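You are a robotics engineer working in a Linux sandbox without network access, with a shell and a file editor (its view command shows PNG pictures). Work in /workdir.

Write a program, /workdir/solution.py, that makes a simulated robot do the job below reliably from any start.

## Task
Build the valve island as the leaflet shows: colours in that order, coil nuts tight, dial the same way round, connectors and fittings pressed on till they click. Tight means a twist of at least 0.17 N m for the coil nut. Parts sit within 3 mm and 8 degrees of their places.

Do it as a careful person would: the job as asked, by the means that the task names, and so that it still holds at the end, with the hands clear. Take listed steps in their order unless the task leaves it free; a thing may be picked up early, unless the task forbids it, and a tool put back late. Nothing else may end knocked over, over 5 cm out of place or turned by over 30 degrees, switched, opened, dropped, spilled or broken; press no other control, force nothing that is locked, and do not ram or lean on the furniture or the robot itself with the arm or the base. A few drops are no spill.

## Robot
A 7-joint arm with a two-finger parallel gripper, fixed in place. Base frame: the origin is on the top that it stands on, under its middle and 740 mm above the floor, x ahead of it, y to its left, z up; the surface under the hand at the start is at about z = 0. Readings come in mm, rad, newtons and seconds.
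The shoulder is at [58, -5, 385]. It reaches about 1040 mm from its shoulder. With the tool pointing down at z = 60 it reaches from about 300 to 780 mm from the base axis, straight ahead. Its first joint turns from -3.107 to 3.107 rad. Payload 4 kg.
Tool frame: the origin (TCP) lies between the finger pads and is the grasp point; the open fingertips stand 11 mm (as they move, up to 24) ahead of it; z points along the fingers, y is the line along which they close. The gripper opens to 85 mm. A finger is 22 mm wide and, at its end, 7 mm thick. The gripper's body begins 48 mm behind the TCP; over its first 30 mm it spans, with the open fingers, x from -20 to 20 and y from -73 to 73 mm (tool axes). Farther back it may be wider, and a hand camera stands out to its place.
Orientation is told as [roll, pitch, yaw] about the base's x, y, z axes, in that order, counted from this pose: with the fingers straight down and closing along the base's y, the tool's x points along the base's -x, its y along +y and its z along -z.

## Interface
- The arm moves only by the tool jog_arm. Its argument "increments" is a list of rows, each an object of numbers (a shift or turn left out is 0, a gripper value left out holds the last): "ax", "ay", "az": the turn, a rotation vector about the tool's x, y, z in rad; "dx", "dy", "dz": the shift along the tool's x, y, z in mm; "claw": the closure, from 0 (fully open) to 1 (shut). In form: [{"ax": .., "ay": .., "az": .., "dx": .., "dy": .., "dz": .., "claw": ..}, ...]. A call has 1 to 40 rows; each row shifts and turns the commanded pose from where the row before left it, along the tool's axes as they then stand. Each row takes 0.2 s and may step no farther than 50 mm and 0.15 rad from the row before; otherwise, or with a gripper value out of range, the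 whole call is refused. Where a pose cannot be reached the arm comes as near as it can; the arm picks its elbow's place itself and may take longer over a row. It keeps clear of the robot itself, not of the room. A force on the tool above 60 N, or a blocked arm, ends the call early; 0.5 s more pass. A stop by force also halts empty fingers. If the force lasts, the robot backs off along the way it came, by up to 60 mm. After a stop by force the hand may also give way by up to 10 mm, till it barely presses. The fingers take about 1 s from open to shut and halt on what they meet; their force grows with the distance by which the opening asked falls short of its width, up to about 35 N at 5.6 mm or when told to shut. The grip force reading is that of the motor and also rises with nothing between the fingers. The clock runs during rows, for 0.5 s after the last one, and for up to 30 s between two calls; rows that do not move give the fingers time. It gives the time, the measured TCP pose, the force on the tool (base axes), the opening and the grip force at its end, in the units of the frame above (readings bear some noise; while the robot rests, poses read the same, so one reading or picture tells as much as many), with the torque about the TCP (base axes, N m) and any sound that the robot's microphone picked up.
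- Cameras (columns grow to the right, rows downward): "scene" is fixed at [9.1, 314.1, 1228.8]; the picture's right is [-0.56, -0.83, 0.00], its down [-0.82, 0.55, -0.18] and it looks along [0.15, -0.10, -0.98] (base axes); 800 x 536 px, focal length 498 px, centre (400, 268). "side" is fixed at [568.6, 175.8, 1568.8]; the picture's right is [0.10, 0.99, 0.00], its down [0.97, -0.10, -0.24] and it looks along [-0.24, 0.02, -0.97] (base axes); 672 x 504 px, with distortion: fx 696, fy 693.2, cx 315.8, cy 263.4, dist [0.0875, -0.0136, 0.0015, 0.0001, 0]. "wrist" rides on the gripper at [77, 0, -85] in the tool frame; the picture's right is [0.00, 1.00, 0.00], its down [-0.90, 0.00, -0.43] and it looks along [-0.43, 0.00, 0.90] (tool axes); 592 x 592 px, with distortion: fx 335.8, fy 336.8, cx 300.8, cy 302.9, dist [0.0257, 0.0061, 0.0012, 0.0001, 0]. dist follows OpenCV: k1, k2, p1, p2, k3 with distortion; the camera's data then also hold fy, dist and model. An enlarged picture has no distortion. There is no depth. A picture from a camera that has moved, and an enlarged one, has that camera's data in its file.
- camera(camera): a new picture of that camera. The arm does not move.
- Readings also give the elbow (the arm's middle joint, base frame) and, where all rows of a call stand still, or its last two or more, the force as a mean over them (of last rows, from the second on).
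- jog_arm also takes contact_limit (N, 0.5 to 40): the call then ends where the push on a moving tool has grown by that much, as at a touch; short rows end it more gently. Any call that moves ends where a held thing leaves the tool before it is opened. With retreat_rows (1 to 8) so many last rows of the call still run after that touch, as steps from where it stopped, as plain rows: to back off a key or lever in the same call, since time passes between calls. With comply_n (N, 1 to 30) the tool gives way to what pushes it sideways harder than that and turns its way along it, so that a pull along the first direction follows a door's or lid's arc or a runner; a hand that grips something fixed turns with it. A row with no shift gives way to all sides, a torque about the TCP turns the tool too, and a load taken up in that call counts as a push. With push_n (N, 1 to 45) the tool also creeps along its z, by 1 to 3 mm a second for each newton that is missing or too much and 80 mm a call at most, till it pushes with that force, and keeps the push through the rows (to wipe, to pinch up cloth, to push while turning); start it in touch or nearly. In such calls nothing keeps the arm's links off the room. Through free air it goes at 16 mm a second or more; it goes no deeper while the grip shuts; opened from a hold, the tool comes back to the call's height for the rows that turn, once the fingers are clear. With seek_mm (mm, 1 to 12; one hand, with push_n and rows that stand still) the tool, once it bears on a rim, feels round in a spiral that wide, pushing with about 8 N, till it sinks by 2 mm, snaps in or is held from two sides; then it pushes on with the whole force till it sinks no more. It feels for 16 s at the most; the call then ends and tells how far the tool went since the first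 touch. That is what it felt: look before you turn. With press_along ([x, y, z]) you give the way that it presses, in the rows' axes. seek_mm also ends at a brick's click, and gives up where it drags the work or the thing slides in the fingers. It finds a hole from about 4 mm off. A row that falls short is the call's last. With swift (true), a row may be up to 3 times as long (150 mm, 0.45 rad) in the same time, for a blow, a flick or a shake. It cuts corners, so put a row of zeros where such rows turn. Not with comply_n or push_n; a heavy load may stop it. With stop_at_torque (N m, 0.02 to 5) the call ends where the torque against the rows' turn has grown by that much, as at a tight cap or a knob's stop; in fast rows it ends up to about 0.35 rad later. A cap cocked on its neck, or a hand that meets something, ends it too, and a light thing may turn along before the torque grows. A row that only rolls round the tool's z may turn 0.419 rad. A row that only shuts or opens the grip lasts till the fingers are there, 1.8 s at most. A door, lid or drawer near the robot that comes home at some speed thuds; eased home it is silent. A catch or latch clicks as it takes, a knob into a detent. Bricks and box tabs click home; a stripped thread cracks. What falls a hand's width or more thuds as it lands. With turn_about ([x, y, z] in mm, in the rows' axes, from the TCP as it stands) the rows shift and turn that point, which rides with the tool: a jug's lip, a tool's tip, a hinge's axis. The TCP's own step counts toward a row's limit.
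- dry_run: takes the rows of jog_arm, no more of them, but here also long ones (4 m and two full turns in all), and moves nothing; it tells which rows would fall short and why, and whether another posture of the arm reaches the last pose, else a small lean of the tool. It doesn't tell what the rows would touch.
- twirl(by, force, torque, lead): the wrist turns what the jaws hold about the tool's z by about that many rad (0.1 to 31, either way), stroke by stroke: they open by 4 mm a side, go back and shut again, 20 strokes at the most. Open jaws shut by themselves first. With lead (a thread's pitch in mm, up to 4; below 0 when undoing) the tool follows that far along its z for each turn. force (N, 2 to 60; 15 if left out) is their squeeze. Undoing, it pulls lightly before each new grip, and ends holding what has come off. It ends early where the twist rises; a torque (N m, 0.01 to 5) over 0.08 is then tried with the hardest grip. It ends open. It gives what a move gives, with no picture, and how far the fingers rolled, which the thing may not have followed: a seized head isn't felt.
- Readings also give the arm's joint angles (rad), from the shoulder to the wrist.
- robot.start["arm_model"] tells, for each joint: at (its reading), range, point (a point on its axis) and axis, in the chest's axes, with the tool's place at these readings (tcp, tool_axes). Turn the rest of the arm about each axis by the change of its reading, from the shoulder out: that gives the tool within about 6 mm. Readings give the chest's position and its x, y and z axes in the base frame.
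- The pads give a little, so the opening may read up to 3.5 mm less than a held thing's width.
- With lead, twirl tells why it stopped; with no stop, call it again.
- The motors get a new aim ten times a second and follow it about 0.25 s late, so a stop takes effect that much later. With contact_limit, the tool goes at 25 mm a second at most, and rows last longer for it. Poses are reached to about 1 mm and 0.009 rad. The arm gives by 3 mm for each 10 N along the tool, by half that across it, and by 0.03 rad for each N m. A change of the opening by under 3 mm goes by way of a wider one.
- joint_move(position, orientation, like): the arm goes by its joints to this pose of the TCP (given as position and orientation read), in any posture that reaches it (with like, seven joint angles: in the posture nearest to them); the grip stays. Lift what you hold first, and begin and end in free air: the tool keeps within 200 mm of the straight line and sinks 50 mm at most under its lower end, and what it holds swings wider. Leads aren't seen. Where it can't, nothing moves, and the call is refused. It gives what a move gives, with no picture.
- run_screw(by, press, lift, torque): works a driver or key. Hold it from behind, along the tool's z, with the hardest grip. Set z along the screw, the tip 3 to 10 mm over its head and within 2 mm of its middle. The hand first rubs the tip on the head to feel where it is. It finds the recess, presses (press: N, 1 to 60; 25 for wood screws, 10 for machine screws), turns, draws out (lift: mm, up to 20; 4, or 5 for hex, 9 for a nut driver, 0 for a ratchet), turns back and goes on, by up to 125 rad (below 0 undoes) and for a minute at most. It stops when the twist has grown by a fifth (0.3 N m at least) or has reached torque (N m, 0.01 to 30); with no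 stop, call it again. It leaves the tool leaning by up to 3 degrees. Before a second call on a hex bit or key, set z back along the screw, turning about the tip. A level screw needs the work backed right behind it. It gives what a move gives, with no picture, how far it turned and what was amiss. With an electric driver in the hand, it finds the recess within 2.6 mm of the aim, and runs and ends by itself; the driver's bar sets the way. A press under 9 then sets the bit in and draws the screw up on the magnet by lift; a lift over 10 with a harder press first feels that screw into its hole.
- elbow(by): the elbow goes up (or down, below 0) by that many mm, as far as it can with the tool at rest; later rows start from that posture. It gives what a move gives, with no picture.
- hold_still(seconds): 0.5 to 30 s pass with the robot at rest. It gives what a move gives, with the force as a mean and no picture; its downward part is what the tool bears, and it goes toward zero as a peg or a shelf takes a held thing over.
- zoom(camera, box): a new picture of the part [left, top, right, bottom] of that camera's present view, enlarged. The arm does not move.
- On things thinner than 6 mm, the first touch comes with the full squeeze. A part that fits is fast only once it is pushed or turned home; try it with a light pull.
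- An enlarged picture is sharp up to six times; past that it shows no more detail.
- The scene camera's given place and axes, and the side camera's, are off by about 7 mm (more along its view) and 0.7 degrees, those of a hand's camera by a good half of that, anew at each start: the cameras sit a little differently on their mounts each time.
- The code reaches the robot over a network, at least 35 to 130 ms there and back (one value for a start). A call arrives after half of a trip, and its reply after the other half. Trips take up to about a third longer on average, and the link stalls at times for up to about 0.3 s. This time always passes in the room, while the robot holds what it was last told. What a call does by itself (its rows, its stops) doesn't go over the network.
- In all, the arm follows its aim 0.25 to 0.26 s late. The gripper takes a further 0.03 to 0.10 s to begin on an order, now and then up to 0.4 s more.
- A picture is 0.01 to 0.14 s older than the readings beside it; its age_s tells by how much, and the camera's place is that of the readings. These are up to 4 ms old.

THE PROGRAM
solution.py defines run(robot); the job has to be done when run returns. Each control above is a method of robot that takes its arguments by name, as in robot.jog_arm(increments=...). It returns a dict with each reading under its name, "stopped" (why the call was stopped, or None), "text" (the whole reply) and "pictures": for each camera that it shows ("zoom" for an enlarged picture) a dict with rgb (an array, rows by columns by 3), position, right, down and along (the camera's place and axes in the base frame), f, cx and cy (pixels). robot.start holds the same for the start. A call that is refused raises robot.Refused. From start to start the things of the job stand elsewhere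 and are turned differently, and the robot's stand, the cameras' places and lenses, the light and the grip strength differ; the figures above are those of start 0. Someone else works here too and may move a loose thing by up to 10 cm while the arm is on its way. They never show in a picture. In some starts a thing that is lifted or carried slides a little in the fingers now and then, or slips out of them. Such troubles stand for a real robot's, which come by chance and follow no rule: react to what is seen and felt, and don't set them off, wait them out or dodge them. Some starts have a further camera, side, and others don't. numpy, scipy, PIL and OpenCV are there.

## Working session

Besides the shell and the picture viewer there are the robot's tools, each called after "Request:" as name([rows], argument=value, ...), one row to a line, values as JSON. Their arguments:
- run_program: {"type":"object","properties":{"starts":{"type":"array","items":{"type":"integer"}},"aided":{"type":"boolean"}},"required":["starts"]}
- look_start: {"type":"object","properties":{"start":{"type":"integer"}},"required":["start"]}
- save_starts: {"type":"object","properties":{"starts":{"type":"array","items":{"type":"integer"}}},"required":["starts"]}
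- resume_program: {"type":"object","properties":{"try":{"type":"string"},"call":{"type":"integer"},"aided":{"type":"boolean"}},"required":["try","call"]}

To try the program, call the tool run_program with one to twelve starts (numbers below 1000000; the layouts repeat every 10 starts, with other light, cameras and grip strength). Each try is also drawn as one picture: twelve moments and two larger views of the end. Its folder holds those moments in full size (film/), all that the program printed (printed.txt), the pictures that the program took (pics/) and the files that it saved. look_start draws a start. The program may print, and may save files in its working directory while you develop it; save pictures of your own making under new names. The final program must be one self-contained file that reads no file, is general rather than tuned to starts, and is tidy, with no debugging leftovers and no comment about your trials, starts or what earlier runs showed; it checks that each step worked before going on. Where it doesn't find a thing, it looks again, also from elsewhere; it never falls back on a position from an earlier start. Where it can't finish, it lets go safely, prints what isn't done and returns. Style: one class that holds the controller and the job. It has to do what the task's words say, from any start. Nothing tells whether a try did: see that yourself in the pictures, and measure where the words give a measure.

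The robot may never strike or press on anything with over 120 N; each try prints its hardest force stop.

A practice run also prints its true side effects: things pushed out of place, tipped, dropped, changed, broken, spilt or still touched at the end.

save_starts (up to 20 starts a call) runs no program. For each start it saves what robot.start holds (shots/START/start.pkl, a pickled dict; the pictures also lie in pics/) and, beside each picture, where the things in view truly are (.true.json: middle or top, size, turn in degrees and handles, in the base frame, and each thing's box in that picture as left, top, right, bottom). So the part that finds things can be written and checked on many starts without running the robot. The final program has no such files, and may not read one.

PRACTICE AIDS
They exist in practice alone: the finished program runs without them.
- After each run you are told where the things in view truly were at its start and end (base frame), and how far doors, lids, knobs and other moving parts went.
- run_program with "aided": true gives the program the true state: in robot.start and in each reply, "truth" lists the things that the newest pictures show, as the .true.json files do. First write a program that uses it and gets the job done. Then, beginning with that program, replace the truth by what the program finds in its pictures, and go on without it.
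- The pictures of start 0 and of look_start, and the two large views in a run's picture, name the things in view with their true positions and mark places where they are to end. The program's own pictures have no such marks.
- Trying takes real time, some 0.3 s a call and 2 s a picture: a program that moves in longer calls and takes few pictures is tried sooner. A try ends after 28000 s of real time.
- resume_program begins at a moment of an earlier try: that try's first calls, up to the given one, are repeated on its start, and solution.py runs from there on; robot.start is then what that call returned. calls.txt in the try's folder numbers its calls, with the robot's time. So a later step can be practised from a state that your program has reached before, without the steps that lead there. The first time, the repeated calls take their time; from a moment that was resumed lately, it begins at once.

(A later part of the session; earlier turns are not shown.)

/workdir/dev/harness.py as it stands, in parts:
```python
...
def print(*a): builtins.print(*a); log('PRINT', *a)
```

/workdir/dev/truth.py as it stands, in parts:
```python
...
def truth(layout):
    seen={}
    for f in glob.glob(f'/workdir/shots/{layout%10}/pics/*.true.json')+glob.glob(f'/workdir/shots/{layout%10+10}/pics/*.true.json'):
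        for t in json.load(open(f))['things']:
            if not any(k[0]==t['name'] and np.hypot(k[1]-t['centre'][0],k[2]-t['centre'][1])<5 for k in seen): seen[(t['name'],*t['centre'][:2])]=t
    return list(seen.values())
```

```bash
cd /workdir; cat dev/p3.py
```

```text
# ---------------------------------------------------------------- the controller and the job

HOVER = 60.0                            # how far from a part the hand stops for a look
APPROACH = 18.0                         # how far over a stud, plug or nipple a part is brought
PICK_PLAY, LEAVE_PLAY = 13.0, 8.0       # how much wider than the part the fingers open
GOOD_MATCH = 0.5                        # the share of a part's edges that a picture has to show
TIGHT, PITCH = 0.23, 1.25               # the twist for a coil nut in N m, and its thread
HARDEST_PRESS = 21.0                    # N
UNSEEN = box((-200, 900), (-900, 900), (0, 280))
# Side, distance and turn of the hand from which the manifold's ports are sighted.
SIGHTINGS = [((-0.4, 0.2, 1), 230, 2.4), ((0.1, -0.6, 1), 200, 1.6), ((0, -0.2, 1), 290, 0.8), ((0.5, 0, 1), 200, 0),
             ((0, 0, 1), 190, 0), ((0.2, 0.3, 1), 290, -0.8), ((0.1, 0.6, 1), 200, -1.6), ((-0.1, 0, 1), 250, -2.2)]
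# Places within easy reach where a part might be set down.
HANDY_SPOTS = np.array([SHOULDER * (1, 1, 0) + radius * np.array([np.cos(bearing), np.sin(bearing), 0])
                        for radius in (400, 440, 360, 480, 520) for bearing in np.arange(-13, 13) * 0.1])


class ValveIslandBuilder:
    """Every step raises RuntimeError, with the reason, if it did not work."""

    def __init__(self, robot):
        self.robot, self.reading = robot, robot.start
        self.lens = robot.start["pictures"]["wrist"]
        self.mount = inv(self.pose) @ frame(*[self.lens[key] for key in ("right", "down", "along", "position")])
        self.arm = arm_of(robot.start)
        self.aim = self.pose            # the pose that the arm was last told to take
        self.island = None
        self.fixtures = STAND + [UNSEEN]    # what stays where it is, the parts already mounted included
        self.things = []                # what lies loose
        self.on_table = np.zeros(len(HANDY_SPOTS), bool)
        self.load = None                # the held part, its width and its pose in the tool frame

    # ------------------------------------------------------------ moving

    @property
    def pose(self):
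        pose = shift(*self.reading["position"])
        pose[:3, :3] = Rotation.from_euler("xyz", self.reading["orientation"]).as_matrix()
        return pose @ DOWN

    @property
    def gap(self):
        return self.reading["finger_gap"]

    def obstacles(self, without=None):
        return self.fixtures + [solid for thing in self.things if thing is not without for solid in thing.solids]

    def check_load(self):
        """Notes where a part has left the fingers, so that it is looked for there."""
        if self.load is not None and (self.gap < 0.4 * self.load.width or "left the" in (self.reading["stopped"] or "")):
            load, self.load = self.load, None
            self.things.append(thing_at(load.name, flat(*self.pose[:2, 3], 0)))
            raise RuntimeError("it slipped out of the fingers")

    def glide(self, goal, step=20, **options):
        """Goes straight to a tool pose near by. False if the arm stopped on the way."""
        poses = straight(self.aim, goal, step)
        steps = [inv(a) @ b for a, b in zip([self.aim] + poses, poses)]
        rows = [dict(zip(("dx", "dy", "dz", "ax", "ay", "az"), map(float, [*step[:3, 3], *rotvec(step)]))) for step in steps]
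        for first in range(0, len(rows), 40):
            self.reading = self.robot.jog_arm(increments=rows[first:first + 40], **options)
            self.aim = self.pose if self.reading["stopped"] else poses[min(first + 40, len(poses)) - 1]
            self.check_load()
            if self.reading["stopped"]:
                return False
        return True

    def rest(self):
        self.reading = self.robot.hold_still(seconds=0.5)
        self.check_load()

    def open_to(self, gap):
        if abs(gap - self.gap) > 1.5:
            self.reading = self.robot.jog_arm(increments=[{"claw": float(np.clip(1 - gap / FULLY_OPEN, 0, 1))}])

    def room_at(self, pose, solids, gap=None):
        """How far the hand and its load would be from the table and from solids."""
        points = hand_points(round(gap or self.gap), False)
        if self.load is not None:
            points = np.vstack([points, carry(self.load.held, self.load.part.points)])
        points = carry(pose, points)
        return min(clearance(points, solids), points[:, 2].min())

    def raised(self, joints, height):
        """A posture like the given one with the tool lifted to a height, as a list of one or none."""
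        pose = tool_at(self.arm, joints)[0]
        outward = pose[:2, 3] - HAND_LENGTH * pose[:2, 2] - SHOULDER[:2]
        for out in (0, 12, 30, -30, 60, 100) if pose[2, 3] < height - 15 else ():
            lifted = posture_for(self.arm, shift(*outward / norm(outward) * out, height - pose[2, 3]) @ pose, joints)
            if lifted is not None:
                return [lifted]
        return []

    def ways_to(self, goal):
        """The postures of each free way to a tool pose, the lowest way first."""
        solids, first, last = self.obstacles(), np.array(self.reading["joint angles"]), posture_for(self.arm, goal)
        ends = [(pose, self.room_at(pose, solids) - 3) for pose in (self.pose, goal)]
        mast_margin = 18 if clear_of_mast(first, self.pose, 20) else -LINK_RADIUS

        def free(start, end):
            for joints in np.linspace(start, end, int(np.abs(end - start).max() / 0.06) + 3)[1:]:
                pose = tool_at(self.arm, joints)[0]
                needed = min(24, *[room + 0.15 * apart(pose, at)[0] for at, room in ends])
                if not clear_of_mast(joints, pose, mast_margin) or self.room_at(pose, solids) < needed:
                    return False
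            return True

        for detour, height in product((False, True), (0, 90, 130, 170, 210, 260, 320, 380)) if last is not None else ():
            stops = [first, *self.raised(first, height), *self.raised(last, height), last]
            if detour:
                bearing = np.clip((first[0] + last[0]) / 2, -1.2, 0.7)
                middle = self.raised(upright_posture(over_table(bearing, 360, 60)), max(height, 90))
                stops = [first, *self.raised(first, height), *middle, *self.raised(last, height), last]
            if all(map(free, stops, stops[1:])):
                yield [joints for start, end in zip(stops, stops[1:])
                       for joints in np.linspace(start, end, int(np.abs(end - start)[:4].max() / 1.1) + 2)[1:]]

    def travel(self, goal):
        """Goes to a tool pose through free air, with the elbow up."""
        for refusals in range(4):
            way = next(islice(self.ways_to(goal), 2 * refusals, None), None)
            if way is None:
                break
            try:
                for joints in way:
                    self.swing_to(goal if joints is way[-1] else tool_at(self.arm, joints)[0], joints)
                return
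            except self.robot.Refused:
                continue
        raise RuntimeError("there is no free way for the arm")

    def swing_to(self, pose, joints):
        angles = Rotation.from_matrix((pose @ DOWN)[:3, :3]).as_euler("xyz")
        self.reading = self.robot.joint_move(position=pose[:3, 3].tolist(), orientation=angles.tolist(), like=joints.tolist())
        stopped = self.reading["stopped"] or np.greater(apart(self.pose, pose), (6, 0.05)).any()
        self.aim = self.pose if stopped else pose
        self.check_load()
        if stopped:
            raise RuntimeError("the arm was stopped on its way")

    # ------------------------------------------------------------ seeing

    def picture(self):
        return view_of(self.robot.camera(camera="wrist")["pictures"]["wrist"], self.pose, self.mount)

    def close_up(self, point, radius):
        """An enlarged view of what lies within a radius of a point."""
        local = carry(inv(self.pose @ self.mount), point)
        middle = cv2.projectPoints(local, np.zeros(3), np.zeros(3), lens_of(self.lens),
                                   np.array(self.lens.get("dist", np.zeros(5)), float))[0].ravel()
        size = np.array(self.lens["rgb"].shape[1::-1])
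        half = np.clip(radius * self.lens["f"] * norm(local) / local[2] ** 2, size.min() / 12, size.min() / 2)
        middle = np.clip(middle, half, size - half)
        reply = self.robot.zoom(camera="wrist", box=[int(edge) for edge in np.r_[middle - half, middle + half]])
        return view_of(reply["pictures"]["zoom"], self.pose, self.mount)

    def view_on(self, part, pose):
        """A close view of a part, once the arm is at rest."""
        self.rest()
        return self.close_up(carry(pose, part.middle), part.radius + 9)

    def screens(self):
        """All that may hide a loose thing from the camera."""
        hand = [moved(solid, self.pose) for solid in fingers(self.gap) + HAND_BODY[:1]]
        return hand + [solid for solid in self.fixtures if solid is not UNSEEN]

    def look_at(self, target, span, side=(0, 0, 1), twist=0.0):
        """Brings the camera to a distance from a target, as nearly on the given side of it as the room allows."""
        solids, options = self.obstacles(), []
        side = np.divide(side, norm(side))
        facing = shift(*target) @ turn(z=np.arctan2(side[1], side[0])) @ turn(y=np.arccos(side[2]))
        slants = [(0, 0)] + [(slant, bearing) for slant in (0.15, 0.3, 0.5, 0.7) for bearing in np.arange(8) * pi / 4]
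        for (slant, bearing), roll, aside, farther in product(slants, np.arange(16) * pi / 8, (0, 0.3), (1, 1.4)):
            eye = facing @ turn(slant * np.cos(bearing), slant * np.sin(bearing)) @ shift(z=span * farther)
            pose = eye @ turn(z=roll) @ DOWN @ turn(x=-aside) @ inv(self.mount)
            joints = upright_posture(pose) if pose[2, 2] < -0.6 else None
            if joints is not None and joints[1] > 0.15 and 0.5 < joints[3] < 2.45 and abs(joints[6]) < 2.7:
                options.append((slant + 0.15 * aside + 0.6 * (farther - 1) + 0.05 * abs(joints[6] - twist), pose, eye[:3, 3]))
        blinds = STAND + [solid for solid in self.fixtures if solid.half[0] > 200 and solid is not UNSEEN]
        blinds = [solid for solid in blinds if distance(solid, target) > 0]
        for _, pose, eye in sorted(options, key=lambda option: option[0])[:400]:
            if (not hidden(blinds, np.array([target]), eye).any() and self.room_at(pose, solids, FULLY_OPEN) > 20
                    and next(self.ways_to(pose), None) is not None):
                self.travel(pose)
                self.open_to(FULLY_OPEN)
                return self.rest()
        raise RuntimeError("there is no place to look from")

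    def scan(self):
        """Takes a picture and brings the list of loose things up to date."""
        view = self.picture()
        free = open_table(view, self.screens())
        if free.mean() < 0.02:
            return
        colour, differs = beside_table(view, free)
        bare = cv2.erode((free & ~differs).astype(np.uint8), np.ones((7, 7), np.uint8), borderValue=0)
        self.on_table |= sample(bare, project(view, HANDY_SPOTS[None]))[0] > 0
        self.things = [thing for thing in self.things if not sample(bare, project(view, thing.spot[None, None]))[0, 0]]
        for thing in self.things:
            thing.blur *= 1.03
        for new in find_things(view, colour, differs, free):
            rivals = [old for old in self.things if norm(old.spot - new.spot) < 22 or distance(new.solids[0], old.spot) < 0]
            if all(new.blur < old.blur for old in rivals):
                self.forget(*rivals)
                self.things.append(new)

    def forget(self, *things):
        self.things = [known for known in self.things if not any(known is thing for thing in things)]

    # ------------------------------------------------------------ planning a hold

    def room_along(self, start, end, gap, solids):
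        """The room round the hand on a straight way, or None if the arm cannot go it."""
        poses = [start] + straight(start, end, 12)
        if any(upright_posture(pose) is None for pose in poses):
            return None
        points, room = hand_points(round(min(gap, FULLY_OPEN))), 8
        for pose in poses:
            room = clearance(carry(pose, points), solids, room)
            if room < 1.5:
                return None
        postures = [posture_for(self.arm, pose) for pose in (start, end, poses[len(poses) // 2])]
        return None if any(joints is None for joints in postures) else room

    def best_way_round(self, pose, ways, hold, width, solids, rise=None):
        """Cost and tool pose of the best way to take a part at a pose with a hold, or to lower it there; or None."""
        options = []
        for way in ways:
            tool = shift(*pose[:3, 3]) @ turn(z=way) @ shift(*-pose[:3, 3]) @ pose @ hold
            joints = upright_posture(tool)
            if joints is not None and carry(tool, hand_points(round(width), False))[:, 2].min() > 1.5:
                strain = 0.02 * abs(joints[6]) + 0.3 * max(abs(joints[6]) - 2.5, 0) + 4 * max(joints[3] - 2.5, 0)
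                options.append((strain + 0.5 * max(0.7 - joints[3], 0), tool))
        best = None
        for strain, tool in sorted(options, key=lambda option: option[0]):
            if best is not None and strain > best[0]:
                break
            above = tool @ shift(z=-HOVER) if rise is None else shift(z=rise) @ tool
            room = self.room_along(tool, above, width + (PICK_PLAY if rise is None else LEAVE_PLAY), solids)
            if room is not None and (best is None or strain + 0.04 * (8 - room) < best[0]):
                best = strain + 0.04 * (8 - room), tool
        return best

    def seating(self, part, seat, hold, solids):
        """Cost and tool pose of the best way to bring a part into its seat with a hold, or None."""
        if tilt_of(hold @ DOWN) > part.lean:
            return None
        return self.best_way_round(seat, part.alike, hold, part.width, solids, max(part.entry + APPROACH, 50))

    def plan_hold(self, part, thing, seat):
        """The tool's pose to pick a thing up so that it can go straight into its seat, or None."""
        holds = [(abs(lean) + 0.1 * rank + 0.03 * abs(wrap(way - pi)), hold_of(part, tip, way, lean))
                 for (rank, tip), way, lean in product(enumerate(part.tips), part.grips, np.arange(-8, 9) * 0.04)]
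        best, solids = (np.inf, None), self.obstacles(thing)
        for cost, hold in sorted(holds, key=lambda option: option[0]):
            if cost > best[0] or tilt_of(thing.pose) > 0.2:
                break
            put = self.seating(part, seat, hold, solids)
            take = put and self.best_way_round(thing.pose, part.alike, hold, part.width, solids)
            if take and cost + put[0] + take[0] < best[0]:
                best = cost + put[0] + take[0], take[1]
        return best[1]

    def handy_place(self, part, posture, hold, width, solids):
        """The tool's pose to set a part down, turned as in a posture, on a free spot within easy reach; or None."""
        points = carry(posture, part.points)
        resting = shift(*-carry(posture, part.middle)[:2], -points[:, 2].min()) @ posture
        rooms = [clearance(spot[None] + [[0, 0, 15], [0, 0, 90]], solids, 110) for spot in HANDY_SPOTS]
        spots = [(norm(spot - self.pose[:3, 3]) - 6 * room, tuple(spot))
                 for spot, room, seen in zip(HANDY_SPOTS, rooms, self.on_table) if seen and room > part.radius + 28]
        for _, spot in sorted(spots)[:8]:
            put = self.best_way_round(shift(*spot) @ resting, ANY_WAY, hold, width, solids, 50)
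            if put:
                return put[1]
        return None

    def plan_move(self, part, thing):
        """A way to pick a thing up and set it down handier and more upright: tool pose, width and posture; or None."""
        solids, options = self.obstacles(thing), []
        level_axis = min(thing.pose[:3, 0], thing.pose[:3, 2], key=lambda axis: abs(axis[2]))
        all_round = tilt_of(thing.pose) < 0.2 and max(len(part.alike), len(part.grips)) > 2
        for way in ANY_WAY if all_round else ANY_WAY[::6]:
            axes = turn(z=np.arctan2(level_axis[1], level_axis[0]) + way)
            points = carry(inv(axes) @ thing.pose, part.points)
            middle, width = (points.min(0) + points.max(0)) / 2, np.ptp(points[:, 1])
            for tip in (0, pi / 2, -pi / 2):
                posture = turn(y=tip) @ inv(axes) @ thing.pose
                if tilt_of(posture) > max(0.3, tilt_of(thing.pose) - 1):
                    continue
                posture = turn(z=yaw_of(posture)) if tilt_of(posture) < 0.3 else posture
                for lean, depth in product(np.arange(-9, 10) * 0.1, (7, 3, -1)):
                    take = axes @ shift(*middle) @ turn(y=lean) @ DOWN @ shift(z=depth - fingertip(width))
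                    options.append((max(abs(lean), abs(lean + tip)) + 0.005 * width - 0.03 * depth, take, width, posture))
        for _, take, width, posture in sorted(options, key=lambda option: option[0]):
            hold = inv(thing.pose) @ take
            if self.best_way_round(thing.pose, (0,), hold, width, solids) and self.handy_place(part, posture, hold, width, solids) is not None:
                return take, width, posture
        return None
```

```bash
cd /workdir; cat dev/p4.py; cat dev/harness.py dev/full.py dev/truth.py dev/off.py dev/k0.py
```

```text
    # ------------------------------------------------------------ taking stock

    def find_island(self):
        for bearing, radius in ((0.3, 380), (-0.3, 380), (0, 420), (0.7, 400), (-0.7, 400), (1.2, 400), (-1.2, 400)):
            self.travel(over_table(bearing, radius))
            self.open_to(FULLY_OPEN)
            self.rest()
            self.island = find_manifold(self.picture())
            if self.island is not None:
                self.fixtures = STAND + [UNSEEN] + [moved(solid, self.island) for solid in MANIFOLD]
                return
        raise RuntimeError("the manifold is not to be seen")

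    def read_leaflet(self):
        """The leaflet's frame, the colours that it shows on the stations and the fittings on the nipples."""
        for along, twist in ((-150, 2.6), (-260, 2.0), (-40, -2.4), (-150, 0)):
            side = self.island[:3, :3] @ (-0.45, 0, 0.9)
            self.look_at(carry(self.island, (190, along, 30)), 430, side, twist)
            leaflet = find_leaflet(self.picture(), self.island, self.screens())
            if leaflet is not None:
                page = leaflet @ PAGE
                colours = read_colours(self.close_up(carry(page, DRAWN_BODIES.mean(0)), 62), page)
                self.look_at(carry(page, DRAWN_NIPPLES.mean(0)), 400, side, twist)
                fittings = read_fittings(self.close_up(carry(page, DRAWN_NIPPLES.mean(0)), 55), page)
                if colours and fittings:
                    return leaflet, colours, fittings
        raise RuntimeError("the leaflet cannot be read")

    def calibrate(self):
        """Sights the manifold's ports from all round, to fix its place and the camera's on the hand. False if they disagree."""
        ports, sightings = carry(self.island, PORTS), []
        for side, span, twist in SIGHTINGS:
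            self.look_at(ports.mean(0), span, self.island[:3, :3] @ side, twist)
            view = self.close_up(ports.mean(0), 95)
            for dot in black_dots(view, shift(z=DECK)):
                off = norm((ports - sight(view, dot, shift(z=DECK)))[:, :2], axis=1)
                if off.min() < 14:
                    sightings.append((view.tool, PORTS[off.argmin()], (dot - view.centre) / view.focal))

        def misses(change):
            mount, island = self.mount @ nudge(change[:6]), self.island @ flat(*change[6:])
            seen = [(carry(inv(tool @ mount) @ island, port), ray) for tool, port, ray in sightings]
            return np.concatenate([point[:2] - ray * point[2] for point, ray in seen] + [change[:6] * np.repeat((0.03, 15), 3)])

        fit = least_squares(misses, np.zeros(9), loss="soft_l1", f_scale=0.25, x_scale="jac")
        fit = least_squares(misses, fit.x, loss="cauchy", f_scale=0.4, x_scale="jac")
        log('calibrated', len(sightings), fit.x[:3], fit.x[3:6] * 1000, six(self.island @ flat(*fit.x[6:])), np.median(np.abs(fit.fun)))
        if len({tuple(port) for _, port, _ in sightings}) < len(PORTS) or np.median(np.abs(fit.fun)) > 0.3:
            return False
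        self.mount, self.island = self.mount @ nudge(fit.x[:6]), self.island @ flat(*fit.x[6:])
        return True

    def survey(self, offset=0.0):
        """Looks over the whole table, first toward the robot and then farther out."""
        inner = [over_table(bearing + offset, 380) for bearing in (1.3, 0.8, 0.25, -0.3, -0.85, -1.4)]
        outer = [over_table(bearing + offset, 470) @ turn(y=0.45) for bearing in (-1.3, -0.7, 0.1, 0.7, 1.3)]
        for pose in inner + outer:
            if self.room_at(pose, self.fixtures, FULLY_OPEN) > 20 and next(self.ways_to(pose), None) is not None:
                self.travel(pose)
                self.open_to(FULLY_OPEN)
                self.rest()
                self.scan()

    def take_stock(self):
        """Finds the manifold, the leaflet and the loose parts. Gives the job's steps: each part's name and seat."""
        self.glide(shift(z=max(0, 350 - self.pose[2, 3])) @ self.aim, 40)
        self.find_island()
        leaflet, colours, fittings = self.read_leaflet()
        log('leaflet', six(leaflet), colours, fittings)
        around = STAND + [moved(solid, leaflet) for solid in LEAFLET_ROOM]
        self.fixtures = around + [moved(solid, self.island) for solid in MANIFOLD]
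        if not (self.calibrate() or self.calibrate()):
            raise RuntimeError("the manifold's ports are not where they should be")
        self.fixtures = around + [moved(solid, self.island) for solid in MANIFOLD]
        self.survey()
        steps = [(("body", colour), shift(0, y, DECK)) for colour, y in zip(colours, STATIONS)]
        steps += [((kind, None), shift(x, y, DECK + z)) for kind, x, z in STACK for y in STATIONS]
        steps += [((kind, None), shift(*nipple) @ turn(z=yaw)) for wanted in ("silencer", "cap", "gauge")
                  for (kind, yaw), nipple in zip(fittings, NIPPLES) if kind == wanted]
        return [(name, self.island @ seat) for name, seat in steps]

    # ------------------------------------------------------------ fetching a part

    def inspect(self, name, spot, side):
        """The thing near a spot, with its pose, if a close look proves it to be the named part."""
        self.look_at(spot, 230, side)
        self.scan()
        part, near = PARTS[name[0]], [thing for thing in self.things if norm(thing.spot - spot) < 30]
        thing = min(near, key=lambda thing: thing.unlike[name], default=None)
        if thing is None or thing.unlike[name] > 6 or thing.name[1] not in (None, name[1]):
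            return None
        view = self.close_up(thing.spot, part.radius + 14)
        pose, share = locate(part, thing.spot, view, self.screens())
        log('located', name, six(pose), round(share, 2), round(thing.unlike[name], 1)); note(self, view, part, pose, 'a', share)
        if share < GOOD_MATCH:
            return None
        self.forget(thing)
        self.things.append(thing_at(name, pose))
        return self.things[-1]

    def find(self, name):
        """A loose part of that name. Each round of the search is less choosy and looks from other places."""
        for search, side in enumerate(((0, 0, 1), (0.3, 0.2, 1), (-0.1, -0.35, 1), (0, 0, 1))):
            if search:
                self.survey((0.25, -0.25, 0.1)[search - 1])
            tried = []
            while guesses := [thing for thing in self.things if thing.unlike[name] < 3 + search
                              and all(norm(thing.spot - spot) > 12 for spot in tried)]:
                tried.append(min(guesses, key=lambda thing: max(thing.unlike[name], 1.5) + norm(thing.spot - self.pose[:3, 3]) / 1000).spot)
                thing = self.inspect(name, tried[-1], side)
                if thing is not None:
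                    return thing
        raise RuntimeError("it is not to be found")

    def confirm(self, part, pose, within):
        """The pose of a loose part, if it is still about where it was seen."""
        view = self.view_on(part, pose)
        seen, share = fit_edges(part, pose, view, shift(*carry(pose, part.middle)), (5, 5, 0, 0, 0, 0.2 * (len(part.alike) == 1)), self.screens())
        log('confirm', six(inv(pose) @ seen), round(share, 2)); note(self, view, part, seen, 'b', share)
        if share < 0.4 or apart(pose, seen)[0] > within:
            raise RuntimeError("it is no longer where it was seen")
        return seen

    def pick(self, thing, take, width):
        part, hold = PARTS[thing.name[0]], inv(thing.pose) @ take
        self.open_to(width + PICK_PLAY)
        self.travel(take @ shift(z=-HOVER))
        pose = self.confirm(part, thing.pose, 6)
        take = pose @ hold
        try:
            if not self.glide(take, 5, contact_limit=5):
                raise RuntimeError("the fingers met something on the way down")
            pose = self.confirm(part, pose, 3)
            self.open_to(0)
            if abs(self.gap - width) > 4.5:
                self.open_to(width + PICK_PLAY)
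                raise RuntimeError("the fingers did not close on it")
            self.forget(thing)
            self.load = Rec(name=thing.name, part=part, width=width, held=inv(self.pose) @ pose)
        finally:
            self.glide(take @ shift(z=-HOVER), 12)

    def check_hold(self):
        """Looks at the held part and notes how it lies in the fingers now."""
        part, view = self.load.part, self.view_on(self.load.part, self.pose @ self.load.held)
        pose, pivot = self.pose @ self.load.held, self.pose @ shift(*carry(self.load.held, self.load.part.middle))
        screens = self.screens()
        best, most = fit_edges(part, pose, view, pivot, (1, 0.5, 0.05, 0.01, 0.02, 0.01), screens)
        slides = [pivot @ shift(x, 0, z) @ turn(y=tilt) @ inv(pivot) @ pose
                  for x, z, tilt in product((0, -4, 4), (0, 5, 10), (0, -0.25, 0.25))]
        slid, share = max((fit_edges(part, start, view, pivot, (5, 1, 5, 0.02, 0.2, 0.02), screens) for start in slides), key=lambda fit: fit[1])
        log('in hand', six(inv(pose) @ best), round(most, 2), 'wide', six(inv(pose) @ slid), round(share, 2), 'gap', self.gap)
        if share > most + 0.06:
            best, most = slid, share
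        note(self, view, part, best, 'c', most)
        self.load.held = inv(self.pose) @ best
        return most > 0.4

    def let_go(self):
        width, self.load = self.load.width, None
        self.open_to(width + LEAVE_PLAY)
        self.glide(shift(z=50) @ self.aim, 15)

    def set_aside(self, posture=np.eye(4)):
        """Sets the held part down on a free spot of the table."""
        part = self.load.part
        for _ in range(3):
            put = self.handy_place(part, posture, inv(self.load.held), self.load.width, self.obstacles())
            if put is None:
                raise RuntimeError("there is no room to set it down")
            before = self.load.held
            self.travel(shift(z=25) @ put)
            self.check_hold()
            if np.less(apart(before, self.load.held), (3, 0.06)).all():
                break
        self.glide(shift(z=-6) @ put, 2, contact_limit=3)
        self.things.append(thing_at(self.load.name, self.pose @ self.load.held))
        self.let_go()

    def fetch(self, name, seat):
        """Picks a part up so that it can go into its seat, after moving it if it lies awkwardly."""
        part = PARTS[name[0]]
        for _ in range(4):
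            thing = self.find(name)
            take = self.plan_hold(part, thing, seat)
            if take is not None:
                log('take', six(take @ DOWN), 'hold', six(inv(thing.pose) @ take @ DOWN))
                return self.pick(thing, take, part.width)
            plan = self.plan_move(part, thing)
            if plan is None:
                break
            log('move', six(plan[0] @ DOWN), plan[1])
            self.pick(thing, *plan[:2])
            self.set_aside(plan[2])
        raise RuntimeError("the hand cannot get hold of it")

    # ------------------------------------------------------------ mounting a part

    def line_up(self, seat):
        """Brings the held part over its seat. Gives the tool's pose for the part seated."""
        part = self.load.part
        for looks in range(4):
            put = self.seating(part, seat, inv(self.load.held), self.obstacles())
            if put is None:
                break
            above = shift(z=part.entry + APPROACH) @ put[1]
            if np.greater(apart(self.aim, above), (4, 0.06)).any():
                self.travel(above)
            elif looks:
                return put[1]
            if not self.check_hold():
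                break
        raise RuntimeError("it lies badly in the fingers")

    def height_over(self, goal):
        return self.pose[2, 3] - goal[2, 3]

    def slide_on(self, goal):
        """Lowers a part over the stud and the pin. True if it went all the way."""
        self.glide(shift(z=-2) @ goal, 3, contact_limit=9)
        return self.height_over(goal) < 1.5

    def screw_on(self, goal):
        """Starts a nut on its thread and turns it till it is tight. False if it did not find the thread."""
        self.glide(shift(z=4) @ goal, 1, contact_limit=4)
        if self.height_over(goal) > 8.8:
            return False
        self.load = None
        for _ in range(6):
            twist = TIGHT
            self.reading = self.robot.twirl(by=20, force=15, torque=twist, lead=PITCH)
            self.aim = self.pose
            log('twirl', self.height_over(goal), self.reading['stopped'])
            if "rose to the torque" in self.reading["text"]:
                return True
        self.glide(shift(z=50) @ self.aim, 15)
        raise RuntimeError("it does not come tight")

    def press_on(self, goal):
        """Presses a connector or a fitting on. True if it clicked."""
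        self.glide(shift(z=-1) @ goal, 2, contact_limit=4)
        if self.height_over(goal) > 7.5:
            return False
        for _ in range(14):
            if "snap" in self.reading["text"] or "click" in self.reading["text"]:
                log('click', self.height_over(goal), self.reading['force'])
                self.glide(shift(z=self.height_over(goal)) @ goal, 2)
                return True
            if self.reading["force"][2] > HARDEST_PRESS:
                break
            self.glide(shift(z=-1.2) @ self.aim)
        return False

    def seated(self, name, seat):
        """Whether a close look shows a part in its seat."""
        part = PARTS[name[0]]
        view = self.view_on(part, seat)
        pose, share = fit_edges(part, seat, view, seat, (0.1, 0.1, 5, 0, 0, 0.1 * (len(part.alike) == 1)), self.screens())
        log('seated', six(inv(seat) @ pose), round(share, 2)); note(self, view, part, pose, 'd', share)
        return share > 0.4 and np.less(apart(pose, seat), (2.5, 0.1)).all()

    def install(self, name, seat):
        """Brings the held part into its seat, makes it fast and lets go of it."""
        part = PARTS[name[0]]
        fasten = {"body": self.slide_on, "coil": self.slide_on, "nut": self.screw_on}.get(name[0], self.press_on)
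        for aside in ((0, 0), (0, 0), (1, 0), (-1, 0), (0, 1), (0, -1)):
            goal = shift(*aside) @ self.line_up(seat)
            self.glide(shift(z=part.entry + 3) @ goal, 5, contact_limit=6)
            log('over', six(inv(goal) @ self.pose))
            done = fasten(goal)
            log('fastened', done, round(self.height_over(goal), 1), self.reading['force'])
            if done:
                break
            self.glide(shift(z=part.entry + APPROACH) @ goal, 4)
        else:
            raise RuntimeError("it does not go into its seat")
        self.load = None
        self.open_to(max(self.gap, part.width + LEAVE_PLAY))
        self.glide(shift(z=50) @ self.aim, 15)
        if not self.seated(name, seat):
            raise RuntimeError("it is not seen in its seat")
        self.fixtures += [moved(solid, seat) for solid in part.solids]

    def mount_part(self, name, seat):
        """Fetches and installs a part, and begins anew if that goes wrong."""
        for tries_left in reversed(range(5)):
            try:
                self.fetch(name, seat)
                return self.install(name, seat)
            except RuntimeError as trouble:
                print(f"{' '.join(filter(None, name[::-1]))}: {trouble}"); log('TROUBLE', name, trouble)
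                if not tries_left:
                    raise
            self.free_hand()

    def free_hand(self):
        """Sets down what the hand holds, unless it leaves the fingers before."""
        try:
            if self.load is not None:
                self.set_aside()
        except RuntimeError:
            if self.load is not None:
                raise

    def build(self):
        steps = None
        try:
            steps = self.take_stock()
            while steps:
                log('=====', steps[0][0], self.reading['time'], round(time.time() - T0))
                self.mount_part(*steps[0])
                steps.pop(0)
            print("The valve island is built.")
        except (RuntimeError, self.robot.Refused) as trouble:
            left = "all parts" if steps is None else ", ".join(" ".join(filter(None, name[::-1])) for name, _ in steps)
            print(f"Stopped: {trouble}. Not mounted: {left}.")
        try:
            self.free_hand()
            self.travel(over_table(-0.6, 400))
        except (RuntimeError, self.robot.Refused) as trouble:
            print(f"The hand stays where it is: {trouble}.")


# ======== development harness
import builtins, pickle, time, traceback
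np.set_printoptions(precision=2, suppress=True, linewidth=220)
_log = open('log.txt', 'w')
def log(*a):
    builtins.print(*a, file=_log); _log.flush()
_view_of = view_of
_last = {}
def view_of(picture, tool, mount):
    view = _view_of(picture, tool, mount); view.raw = dict(picture, tool=tool, mount=mount); return view
def keep(view, name, **more):
    pickle.dump(dict(view.raw, **more), open(name + '.pkl', 'wb'))
def show(b, tag=''):
    l = b.reading
    log(tag, 't', l['time'], l['position'], l['orientation'], 'F', l['force'], 'T', l['ft_torque'], 'gap', l['finger_gap'], l['grasp_force'], 'q', l['joint angles'], l['stopped'] or '')
class Spy:
    def __init__(s, robot): s._r = robot; s.n = 0; s.verbose = False
    def __getattr__(s, k):
        f = getattr(s._r, k)
        if k in ('start', 'Refused') or not callable(f): return f
        def call(**a):
            s.n += 1
            try: l = f(**a)
            except s._r.Refused as e:
                log('   REFUSED', s.n, k, {x: y for x, y in a.items() if x != 'increments'}, e); raise
            if 'position' in l:
                extra = [x for x in l['text'].split('\n') if x.split(':')[0] not in ('time', 'position', 'orientation', 'force', 'ft_torque', 'finger_gap', 'grasp_force', 'joint angles', 'elbow', 'chest position', 'chest axes', 'mean force', "joints allow a turn about the tool's z of") and not x.startswith('stopped') and x.strip()]
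                opts = {x: (np.round(y, 2).tolist() if not isinstance(y, bool) else y) for x, y in a.items() if x not in ('increments', 'position', 'orientation', 'like')}
                dq = '' if 'like' not in a else f"dq {np.abs(np.array(a['like']) - l['joint angles']).max():.2f}"
                if s.verbose or l['stopped']:
                    log(f'   {s.n} {k} {len(a.get("increments", []))}', opts or '', 't', l['time'], l['position'], l['orientation'], 'F', l['force'], 'T', l['ft_torque'], 'gap', l['finger_gap'], l['grasp_force'], 'q', np.round(l['joint angles'], 2).tolist(), dq, (l['stopped'] or '')[:70], ' | '.join(extra))
            return l
        return call
def start(robot, job, verbose=True):
    spy = Spy(robot); spy.verbose = verbose
    b = ValveIslandBuilder(spy); t = time.time()
    try: job(b)
    except Exception: log(traceback.format_exc())
    log('real seconds', round(time.time() - t), 'cpu', round(time.process_time()))
def overlay(view, part, pose, name, screens=(), text=''):
    im = np.ascontiguousarray((255 * (np.clip(np.exp(view.tone) - 6, 0, 255) / 255) ** 0.6).astype(np.uint8)[..., ::-1])
    for u in project(view, carry(pose, shown_edges(part, pose, view, screens)[0])):
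        cv2.circle(im, (int(round(u[0])), int(round(u[1]))), 1, (0, 255, 0), -1)
    cv2.putText(im, text, (5, 580), 0, 0.8, (0, 255, 255), 2)
    cv2.imwrite(name + '.jpg', im)
def six(T): return np.r_[T[:3, 3], np.degrees(rotvec(T))]
T0 = time.time(); _n = [0]
def note(b, view, part, pose, tag, share):
    name = f"{b.robot.n:04}{tag}"
    pickle.dump(dict(pose=pose, tool=view.tool, mount=b.mount, gap=b.gap, kind=[k for k in PARTS if PARTS[k] is part][0], share=share, island=b.island), open(name + '.pk', 'wb'))
    if share < 0.6: overlay(view, part, pose, name, b.screens(), f'{name} {share:.2f}')
def print(*a): builtins.print(*a); log('PRINT', *a)
def run(robot): start(robot, lambda b: b.build())
import json,glob,numpy as np
def truth(layout):
    seen={}
    for f in glob.glob(f'/workdir/shots/{layout%10}/pics/*.true.json')+glob.glob(f'/workdir/shots/{layout%10+10}/pics/*.true.json'):
        for t in json.load(open(f))['things']:
            if not any(k[0]==t['name'] and np.hypot(k[1]-t['centre'][0],k[2]-t['centre'][1])<5 for k in seen): seen[(t['name'],*t['centre'][:2])]=t
    return list(seen.values())
import sys,pickle,glob,time
sys.path.insert(0,'/workdir/dev')
exec(open('/workdir/dev/p1.py').read()+open('/workdir/dev/p2.py').read())
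from truth import truth
np.set_printoptions(precision=2, suppress=True, linewidth=220)
def tool_of(p):
    T=shift(*p['tcp']); T[:3,:3]=Rotation.from_euler('xyz',p['ori']).as_matrix(); return T@DOWN
def load(f,mount=None):
    p=pickle.load(open(f,'rb')); T=p['tool'] if 'tool' in p else tool_of(p)
    if mount is None: mount=p.get('mount')
    if mount is None:
        C=np.eye(4); C[:3]=np.column_stack([p[k] for k in ('right','down','along','position')]); mount=inv(T)@C
    v=view_of(p,T,mount); v.p=p; return v
def bgr(v,g=0.7): return np.ascontiguousarray((255*(np.clip(np.exp(v.tone)-6,0,255)/255)**g).astype(np.uint8)[...,::-1])
def grid(ims,cols,size,out='/tmp/m.png'):
    ims=[cv2.resize(i,(size,int(size*i.shape[0]/i.shape[1])),interpolation=cv2.INTER_AREA) for i in ims]
    while len(ims)%cols: ims.append(np.zeros_like(ims[0]))
    cv2.imwrite(out,np.vstack([np.hstack(ims[i:i+cols]) for i in range(0,len(ims),cols)]))
import re
def calibrated(run,name):
    L=open(f'{run}/log.txt').read(); m=re.search(r'calibrated \d+ \[(.*?)\] \[(.*?)\] \[(.*?)\]',L)
    p=pickle.load(open(f'{run}/{name}.pkl','rb'))
    if not m: return load(f'{run}/{name}.pkl')
    x=np.r_[np.array(m[1].split(),float),np.array(m[2].split(),float)/1000]; I=np.array(m[3].split(),float)
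    v=load(f'{run}/{name}.pkl',p['mount']@nudge(x)); v.p['island']=flat(I[0],I[1],np.radians(I[5])); return v

def known0(b):
    b.mount = np.array([[0.005139, -0.899395, -0.43718, 74.858151], [0.999987, 0.003934, 0.003564, -0.912138], [-0.00149, -0.437191, 0.899403, -82.614742], [0.0, 0.0, 0.0, 1.0]])
    b.island = np.array([[1.0, -0.000419, 0.0, 302.019203], [0.000419, 1.0, 0.0, 310.165363], [0.0, 0.0, 1.0, 0.288425], [0.0, 0.0, 0.0, 1.0]])
    b.fixtures += [box((445, 700), (-85, 345), (0, 150)), box((520, 700), (-85, 345), (0, 270))] + [moved(s, b.island) for s in MANIFOLD]
def fetch(b, name, spot, seat, rise, most_lean, tag):
    part = PARTS[name[0]]
    b.look_at(np.array([*spot, 14.]), 230); b.scan()
    thing = min((t for t in b.things if t.name == name), key=lambda t: norm(t.spot[:2] - spot))
    v = b.close_up(thing.spot, part.radius + 12); t = time.time()
    thing.pose, share = locate(part, thing.spot, v, b.hand_solids()); log(tag, 'located', six(thing.pose), share, time.time() - t); keep(v, tag + 'a', pose=thing.pose)
    t = time.time(); take, put = b.plan_hold(part, thing, seat, rise, most_lean); hold = inv(thing.pose) @ take
    log('plan', six(take @ DOWN), six(put @ DOWN), time.time() - t)
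    b.open_to(part.width + PICK_PLAY); b.travel(take @ shift(z=-HOVER)); b.rest()
    mid = carry(thing.pose, part.middle); v = b.close_up(mid, part.radius + 6)
    pose, share = fit_edges(part, thing.pose, [v], shift(*mid), (5, 5, 0, 0, 0, 0.2 * (len(part.alike) == 1)), b.hand_solids())
    log('hover', six(inv(thing.pose) @ pose), share); keep(v, tag + 'b', pose=pose); overlay(v, part, pose, tag + 'b', b.hand_solids())
    take = pose @ hold
    b.glide(take @ shift(z=-35)); b.glide(take, 5, contact_limit=6)
    b.open_to(0)
    held = inv(b.pose) @ pose
    b.things = [t for t in b.things if t is not thing]
    b.glide(take @ shift(z=-HOVER), 12)
    b.load = carry(held, part.points)
    b.travel(shift(z=rise) @ put); b.rest()
    v = b.close_up(carry(b.pose @ held, part.middle), part.radius + 6)
    pivot = b.pose @ shift(*carry(held, part.middle))
    for spread in ((1, 0.5, 0.05, .01, .02, .01), (5, 1, 5, .02, .2, .02)):
        pose, share = fit_edges(part, b.pose @ held, [v], pivot, spread, b.hand_solids())
        log('in hand', six(inv(b.pose @ held) @ pose), share)
    keep(v, tag + 'c', pose=pose, held=held, gap=b.gap); overlay(v, part, pose, tag + 'c', b.hand_solids())
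    pose, share = fit_edges(part, b.pose @ held, [v], pivot, (1, 0.5, 0.05, .01, .02, .01), b.hand_solids())
    held = inv(b.pose) @ pose
    goal = seat @ turn(z=yaw_of(inv(seat) @ pose) * (len(part.alike) > 1)) @ inv(held)
    log('goal', six(goal @ DOWN))
    return part, goal
def leave(b, part, seat, tag):
    b.open_to(part.width + LEAVE_PLAY); b.load = None
    b.glide(shift(z=50) @ b.aim, 15); b.rest()
    mid = carry(seat, part.middle); v = b.close_up(mid, part.radius + 10); scr = b.hand_solids() + b.fixtures
    pose, share = fit_edges(part, seat, [v], seat, (0.1, 0.1, 5, 0, 0, 0.1 * (len(part.alike) == 1)), scr)
    log(tag, 'seated', six(inv(seat) @ pose), share); keep(v, tag + 'd', pose=pose); overlay(v, part, pose, tag + 'd', scr)
    b.fixtures += [moved(s, seat) for s in part.solids]
ARM = {'at': [-0.46688, 0.67422, -1.02695, 1.60867, 0.60772, 1.21039, 2.45603], 'range': [[-3.05433, 3.05433], [-2.19911, 2.19911], [-3.05433, 3.05433], [0.03491, 2.53073], [-3.05433, 3.05433], [-2.04204, 2.04204], [-3.05433, 3.05433]], 'point': [[60.0, 0.0, -128.3], [57.6, -4.8, 0.0], [172.0, -69.6, 164.4], [287.0, -123.8, 332.1], [435.6, 4.5, 262.1], [512.3, 67.4, 224.8], [512.2, 67.5, 57.3]], 'axis': [[0.0, 0.0, 1.0], [0.4501, 0.893, 0.0], [-0.5575, 0.281, -0.7812], [-0.3641, 0.763, 0.5342], [-0.7245, -0.5924, 0.3524], [-0.6331, 0.7741, -0.0002], [-0.0003, 0.0, 1.0]], 'slides': [False, False, False, False, False, False, False], 'tcp': [512.2, 67.5, -84.7], 'tool_axes': [[-1.0, -0.0001, -0.0003], [-0.0001, 1.0, 0.0], [0.0003, 0.0, -1.0]]}
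```

```bash
cd /workdir; nproc; free -g | head -2; python3 -c "
import sys; sys.path.insert(0,'dev')
from truth import truth
import json
t=truth(0)
for x in t: print({k:v for k,v in x.items() if k!='box'})
for L in range(10): print(L, len(truth(L)))
"; grep -h -E "leaflet|calibrated" runs/016_start3?/log.txt | cut -c1-200
```

```text
2
               total        used        free      shared  buff/cache   available
Mem:               3           0           3           0           0           3
{'name': 'valve body', 'centre': [174.0, 583.0, 12.0], 'size': [30.0, 68.0, 24.0], 'yaw': 109.0, 'tilt': 0, 'foot_top_z': [0.0, 24.0]}
{'name': 'solenoid coil', 'centre': [76.0, 306.0, 15.0], 'size': [28.0, 64.0, 30.0], 'yaw': -141.0, 'tilt': 0, 'foot_top_z': [0.0, 30.0]}
{'name': 'valve body', 'centre': [519.0, 460.0, 12.0], 'size': [30.0, 68.0, 24.0], 'yaw': -158.0, 'tilt': 0, 'foot_top_z': [0.0, 24.0]}
{'name': 'solenoid coil', 'centre': [365.0, 431.0, 15.0], 'size': [28.0, 64.0, 30.0], 'yaw': -114.0, 'tilt': 0, 'foot_top_z': [0.0, 30.0]}
{'name': 'valve body', 'centre': [306.0, 654.0, 12.0], 'size': [30.0, 68.0, 24.0], 'yaw': 171.0, 'tilt': 0, 'foot_top_z': [0.0, 24.0]}
{'name': 'solenoid coil', 'centre': [218.0, 440.0, 15.0], 'size': [28.0, 64.0, 30.0], 'yaw': -40.0, 'tilt': 0, 'foot_top_z': [0.0, 30.0]}
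{'name': 'valve body', 'centre': [373.0, 524.0, 12.0], 'size': [30.0, 68.0, 24.0], 'yaw': -28.0, 'tilt': 0, 'foot_top_z': [0.0, 24.0]}
{'name': 'solenoid coil', 'centre': [424.0, 684.0, 15.0], 'size': [28.0, 64.0, 30.0], 'yaw': 15.0, 'tilt': 0, 'foot_top_z': [0.0, 30.0]}
{'name': 'coil nut', 'centre': [379.0, -239.0, 7.0], 'size': [24.0, 24.0, 14.0], 'yaw': 104.0, 'tilt': 0, 'foot_top_z': [0.0, 14.0]}
{'name': 'coil connector', 'centre': [178.0, 146.0, 13.0], 'size': [22.0, 30.0, 26.0], 'yaw': -12.0, 'tilt': 0, 'foot_top_z': [0.0, 26.0]}
{'name': 'coil nut', 'centre': [489.0, -114.0, 7.0], 'size': [24.0, 24.0, 14.0], 'yaw': -155.0, 'tilt': 0, 'foot_top_z': [0.0, 14.0]}
{'name': 'coil connector', 'centre': [68.0, -192.0, 13.0], 'size': [22.0, 30.0, 26.0], 'yaw': 30.0, 'tilt': 0, 'foot_top_z': [0.0, 26.0]}
{'name': 'coil nut', 'centre': [222.0, -257.0, 7.0], 'size': [24.0, 24.0, 14.0], 'yaw': 163.0, 'tilt': 0, 'foot_top_z': [0.0, 14.0]}
{'name': 'coil connector', 'centre': [407.0, -49.0, 13.0], 'size': [22.0, 30.0, 26.0], 'yaw': -68.0, 'tilt': 0, 'foot_top_z': [0.0, 26.0]}
{'name': 'coil nut', 'centre': [322.0, -290.0, 7.0], 'size': [24.0, 24.0, 14.0], 'yaw': 68.0, 'tilt': 0, 'foot_top_z': [0.0, 14.0]}
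{'name': 'coil connector', 'centre': [157.0, -175.0, 13.0], 'size': [22.0, 30.0, 26.0], 'yaw': 78.0, 'tilt': 0, 'foot_top_z': [0.0, 26.0]}
0 16
1 16
2 17
3 16
4 16
5 16
6 16
7 16
8 16
9 16
calibrated 50 [-1.43  3.72  4.88] [-6.54  5.58 -4.7 ] [301.9  309.84   0.     0.     0.     0.15] 0.12148423450805035
calibrated 46 [-2.47  3.88  3.02] [-7.16  7.7   6.56] [302.01 209.93   0.     0.     0.    -0.02] 0.09374490495164416
calibrated 49 [ 1.7  -4.6  -2.11] [  0.85   5.11 -11.55] [301.93 309.99   0.     0.     0.     0.11] 0.09437097894391955
calibrated 54 [-0.85  0.92  2.99] [ 3.52 -2.6  -3.22] [301.94   9.99   0.     0.     0.    -0.02] 0.12790614676480677
calibrated 55 [-1.03  0.01 -5.6 ] [3.1  4.21 5.94] [302.18 209.97   0.     0.     0.    -0.06] 0.11444450015730166
calibrated 55 [ 0.41  2.25 -2.38] [ 4.65 -1.15  1.49] [301.95 160.04   0.     0.     0.     0.01] 0.1405758403719612
calibrated 43 [ 0.79 -4.44  2.85] [ 8.82 -1.69 -3.5 ] [302.02 110.01   0.     0.     0.     0.01] 1.4612036932822086
calibrated 53 [ 0.8   1.25 -1.21] [ 0.65 -2.95  4.9 ] [302.29 209.95   0.     0.     0.    -0.19] 0.11502484880824881
```

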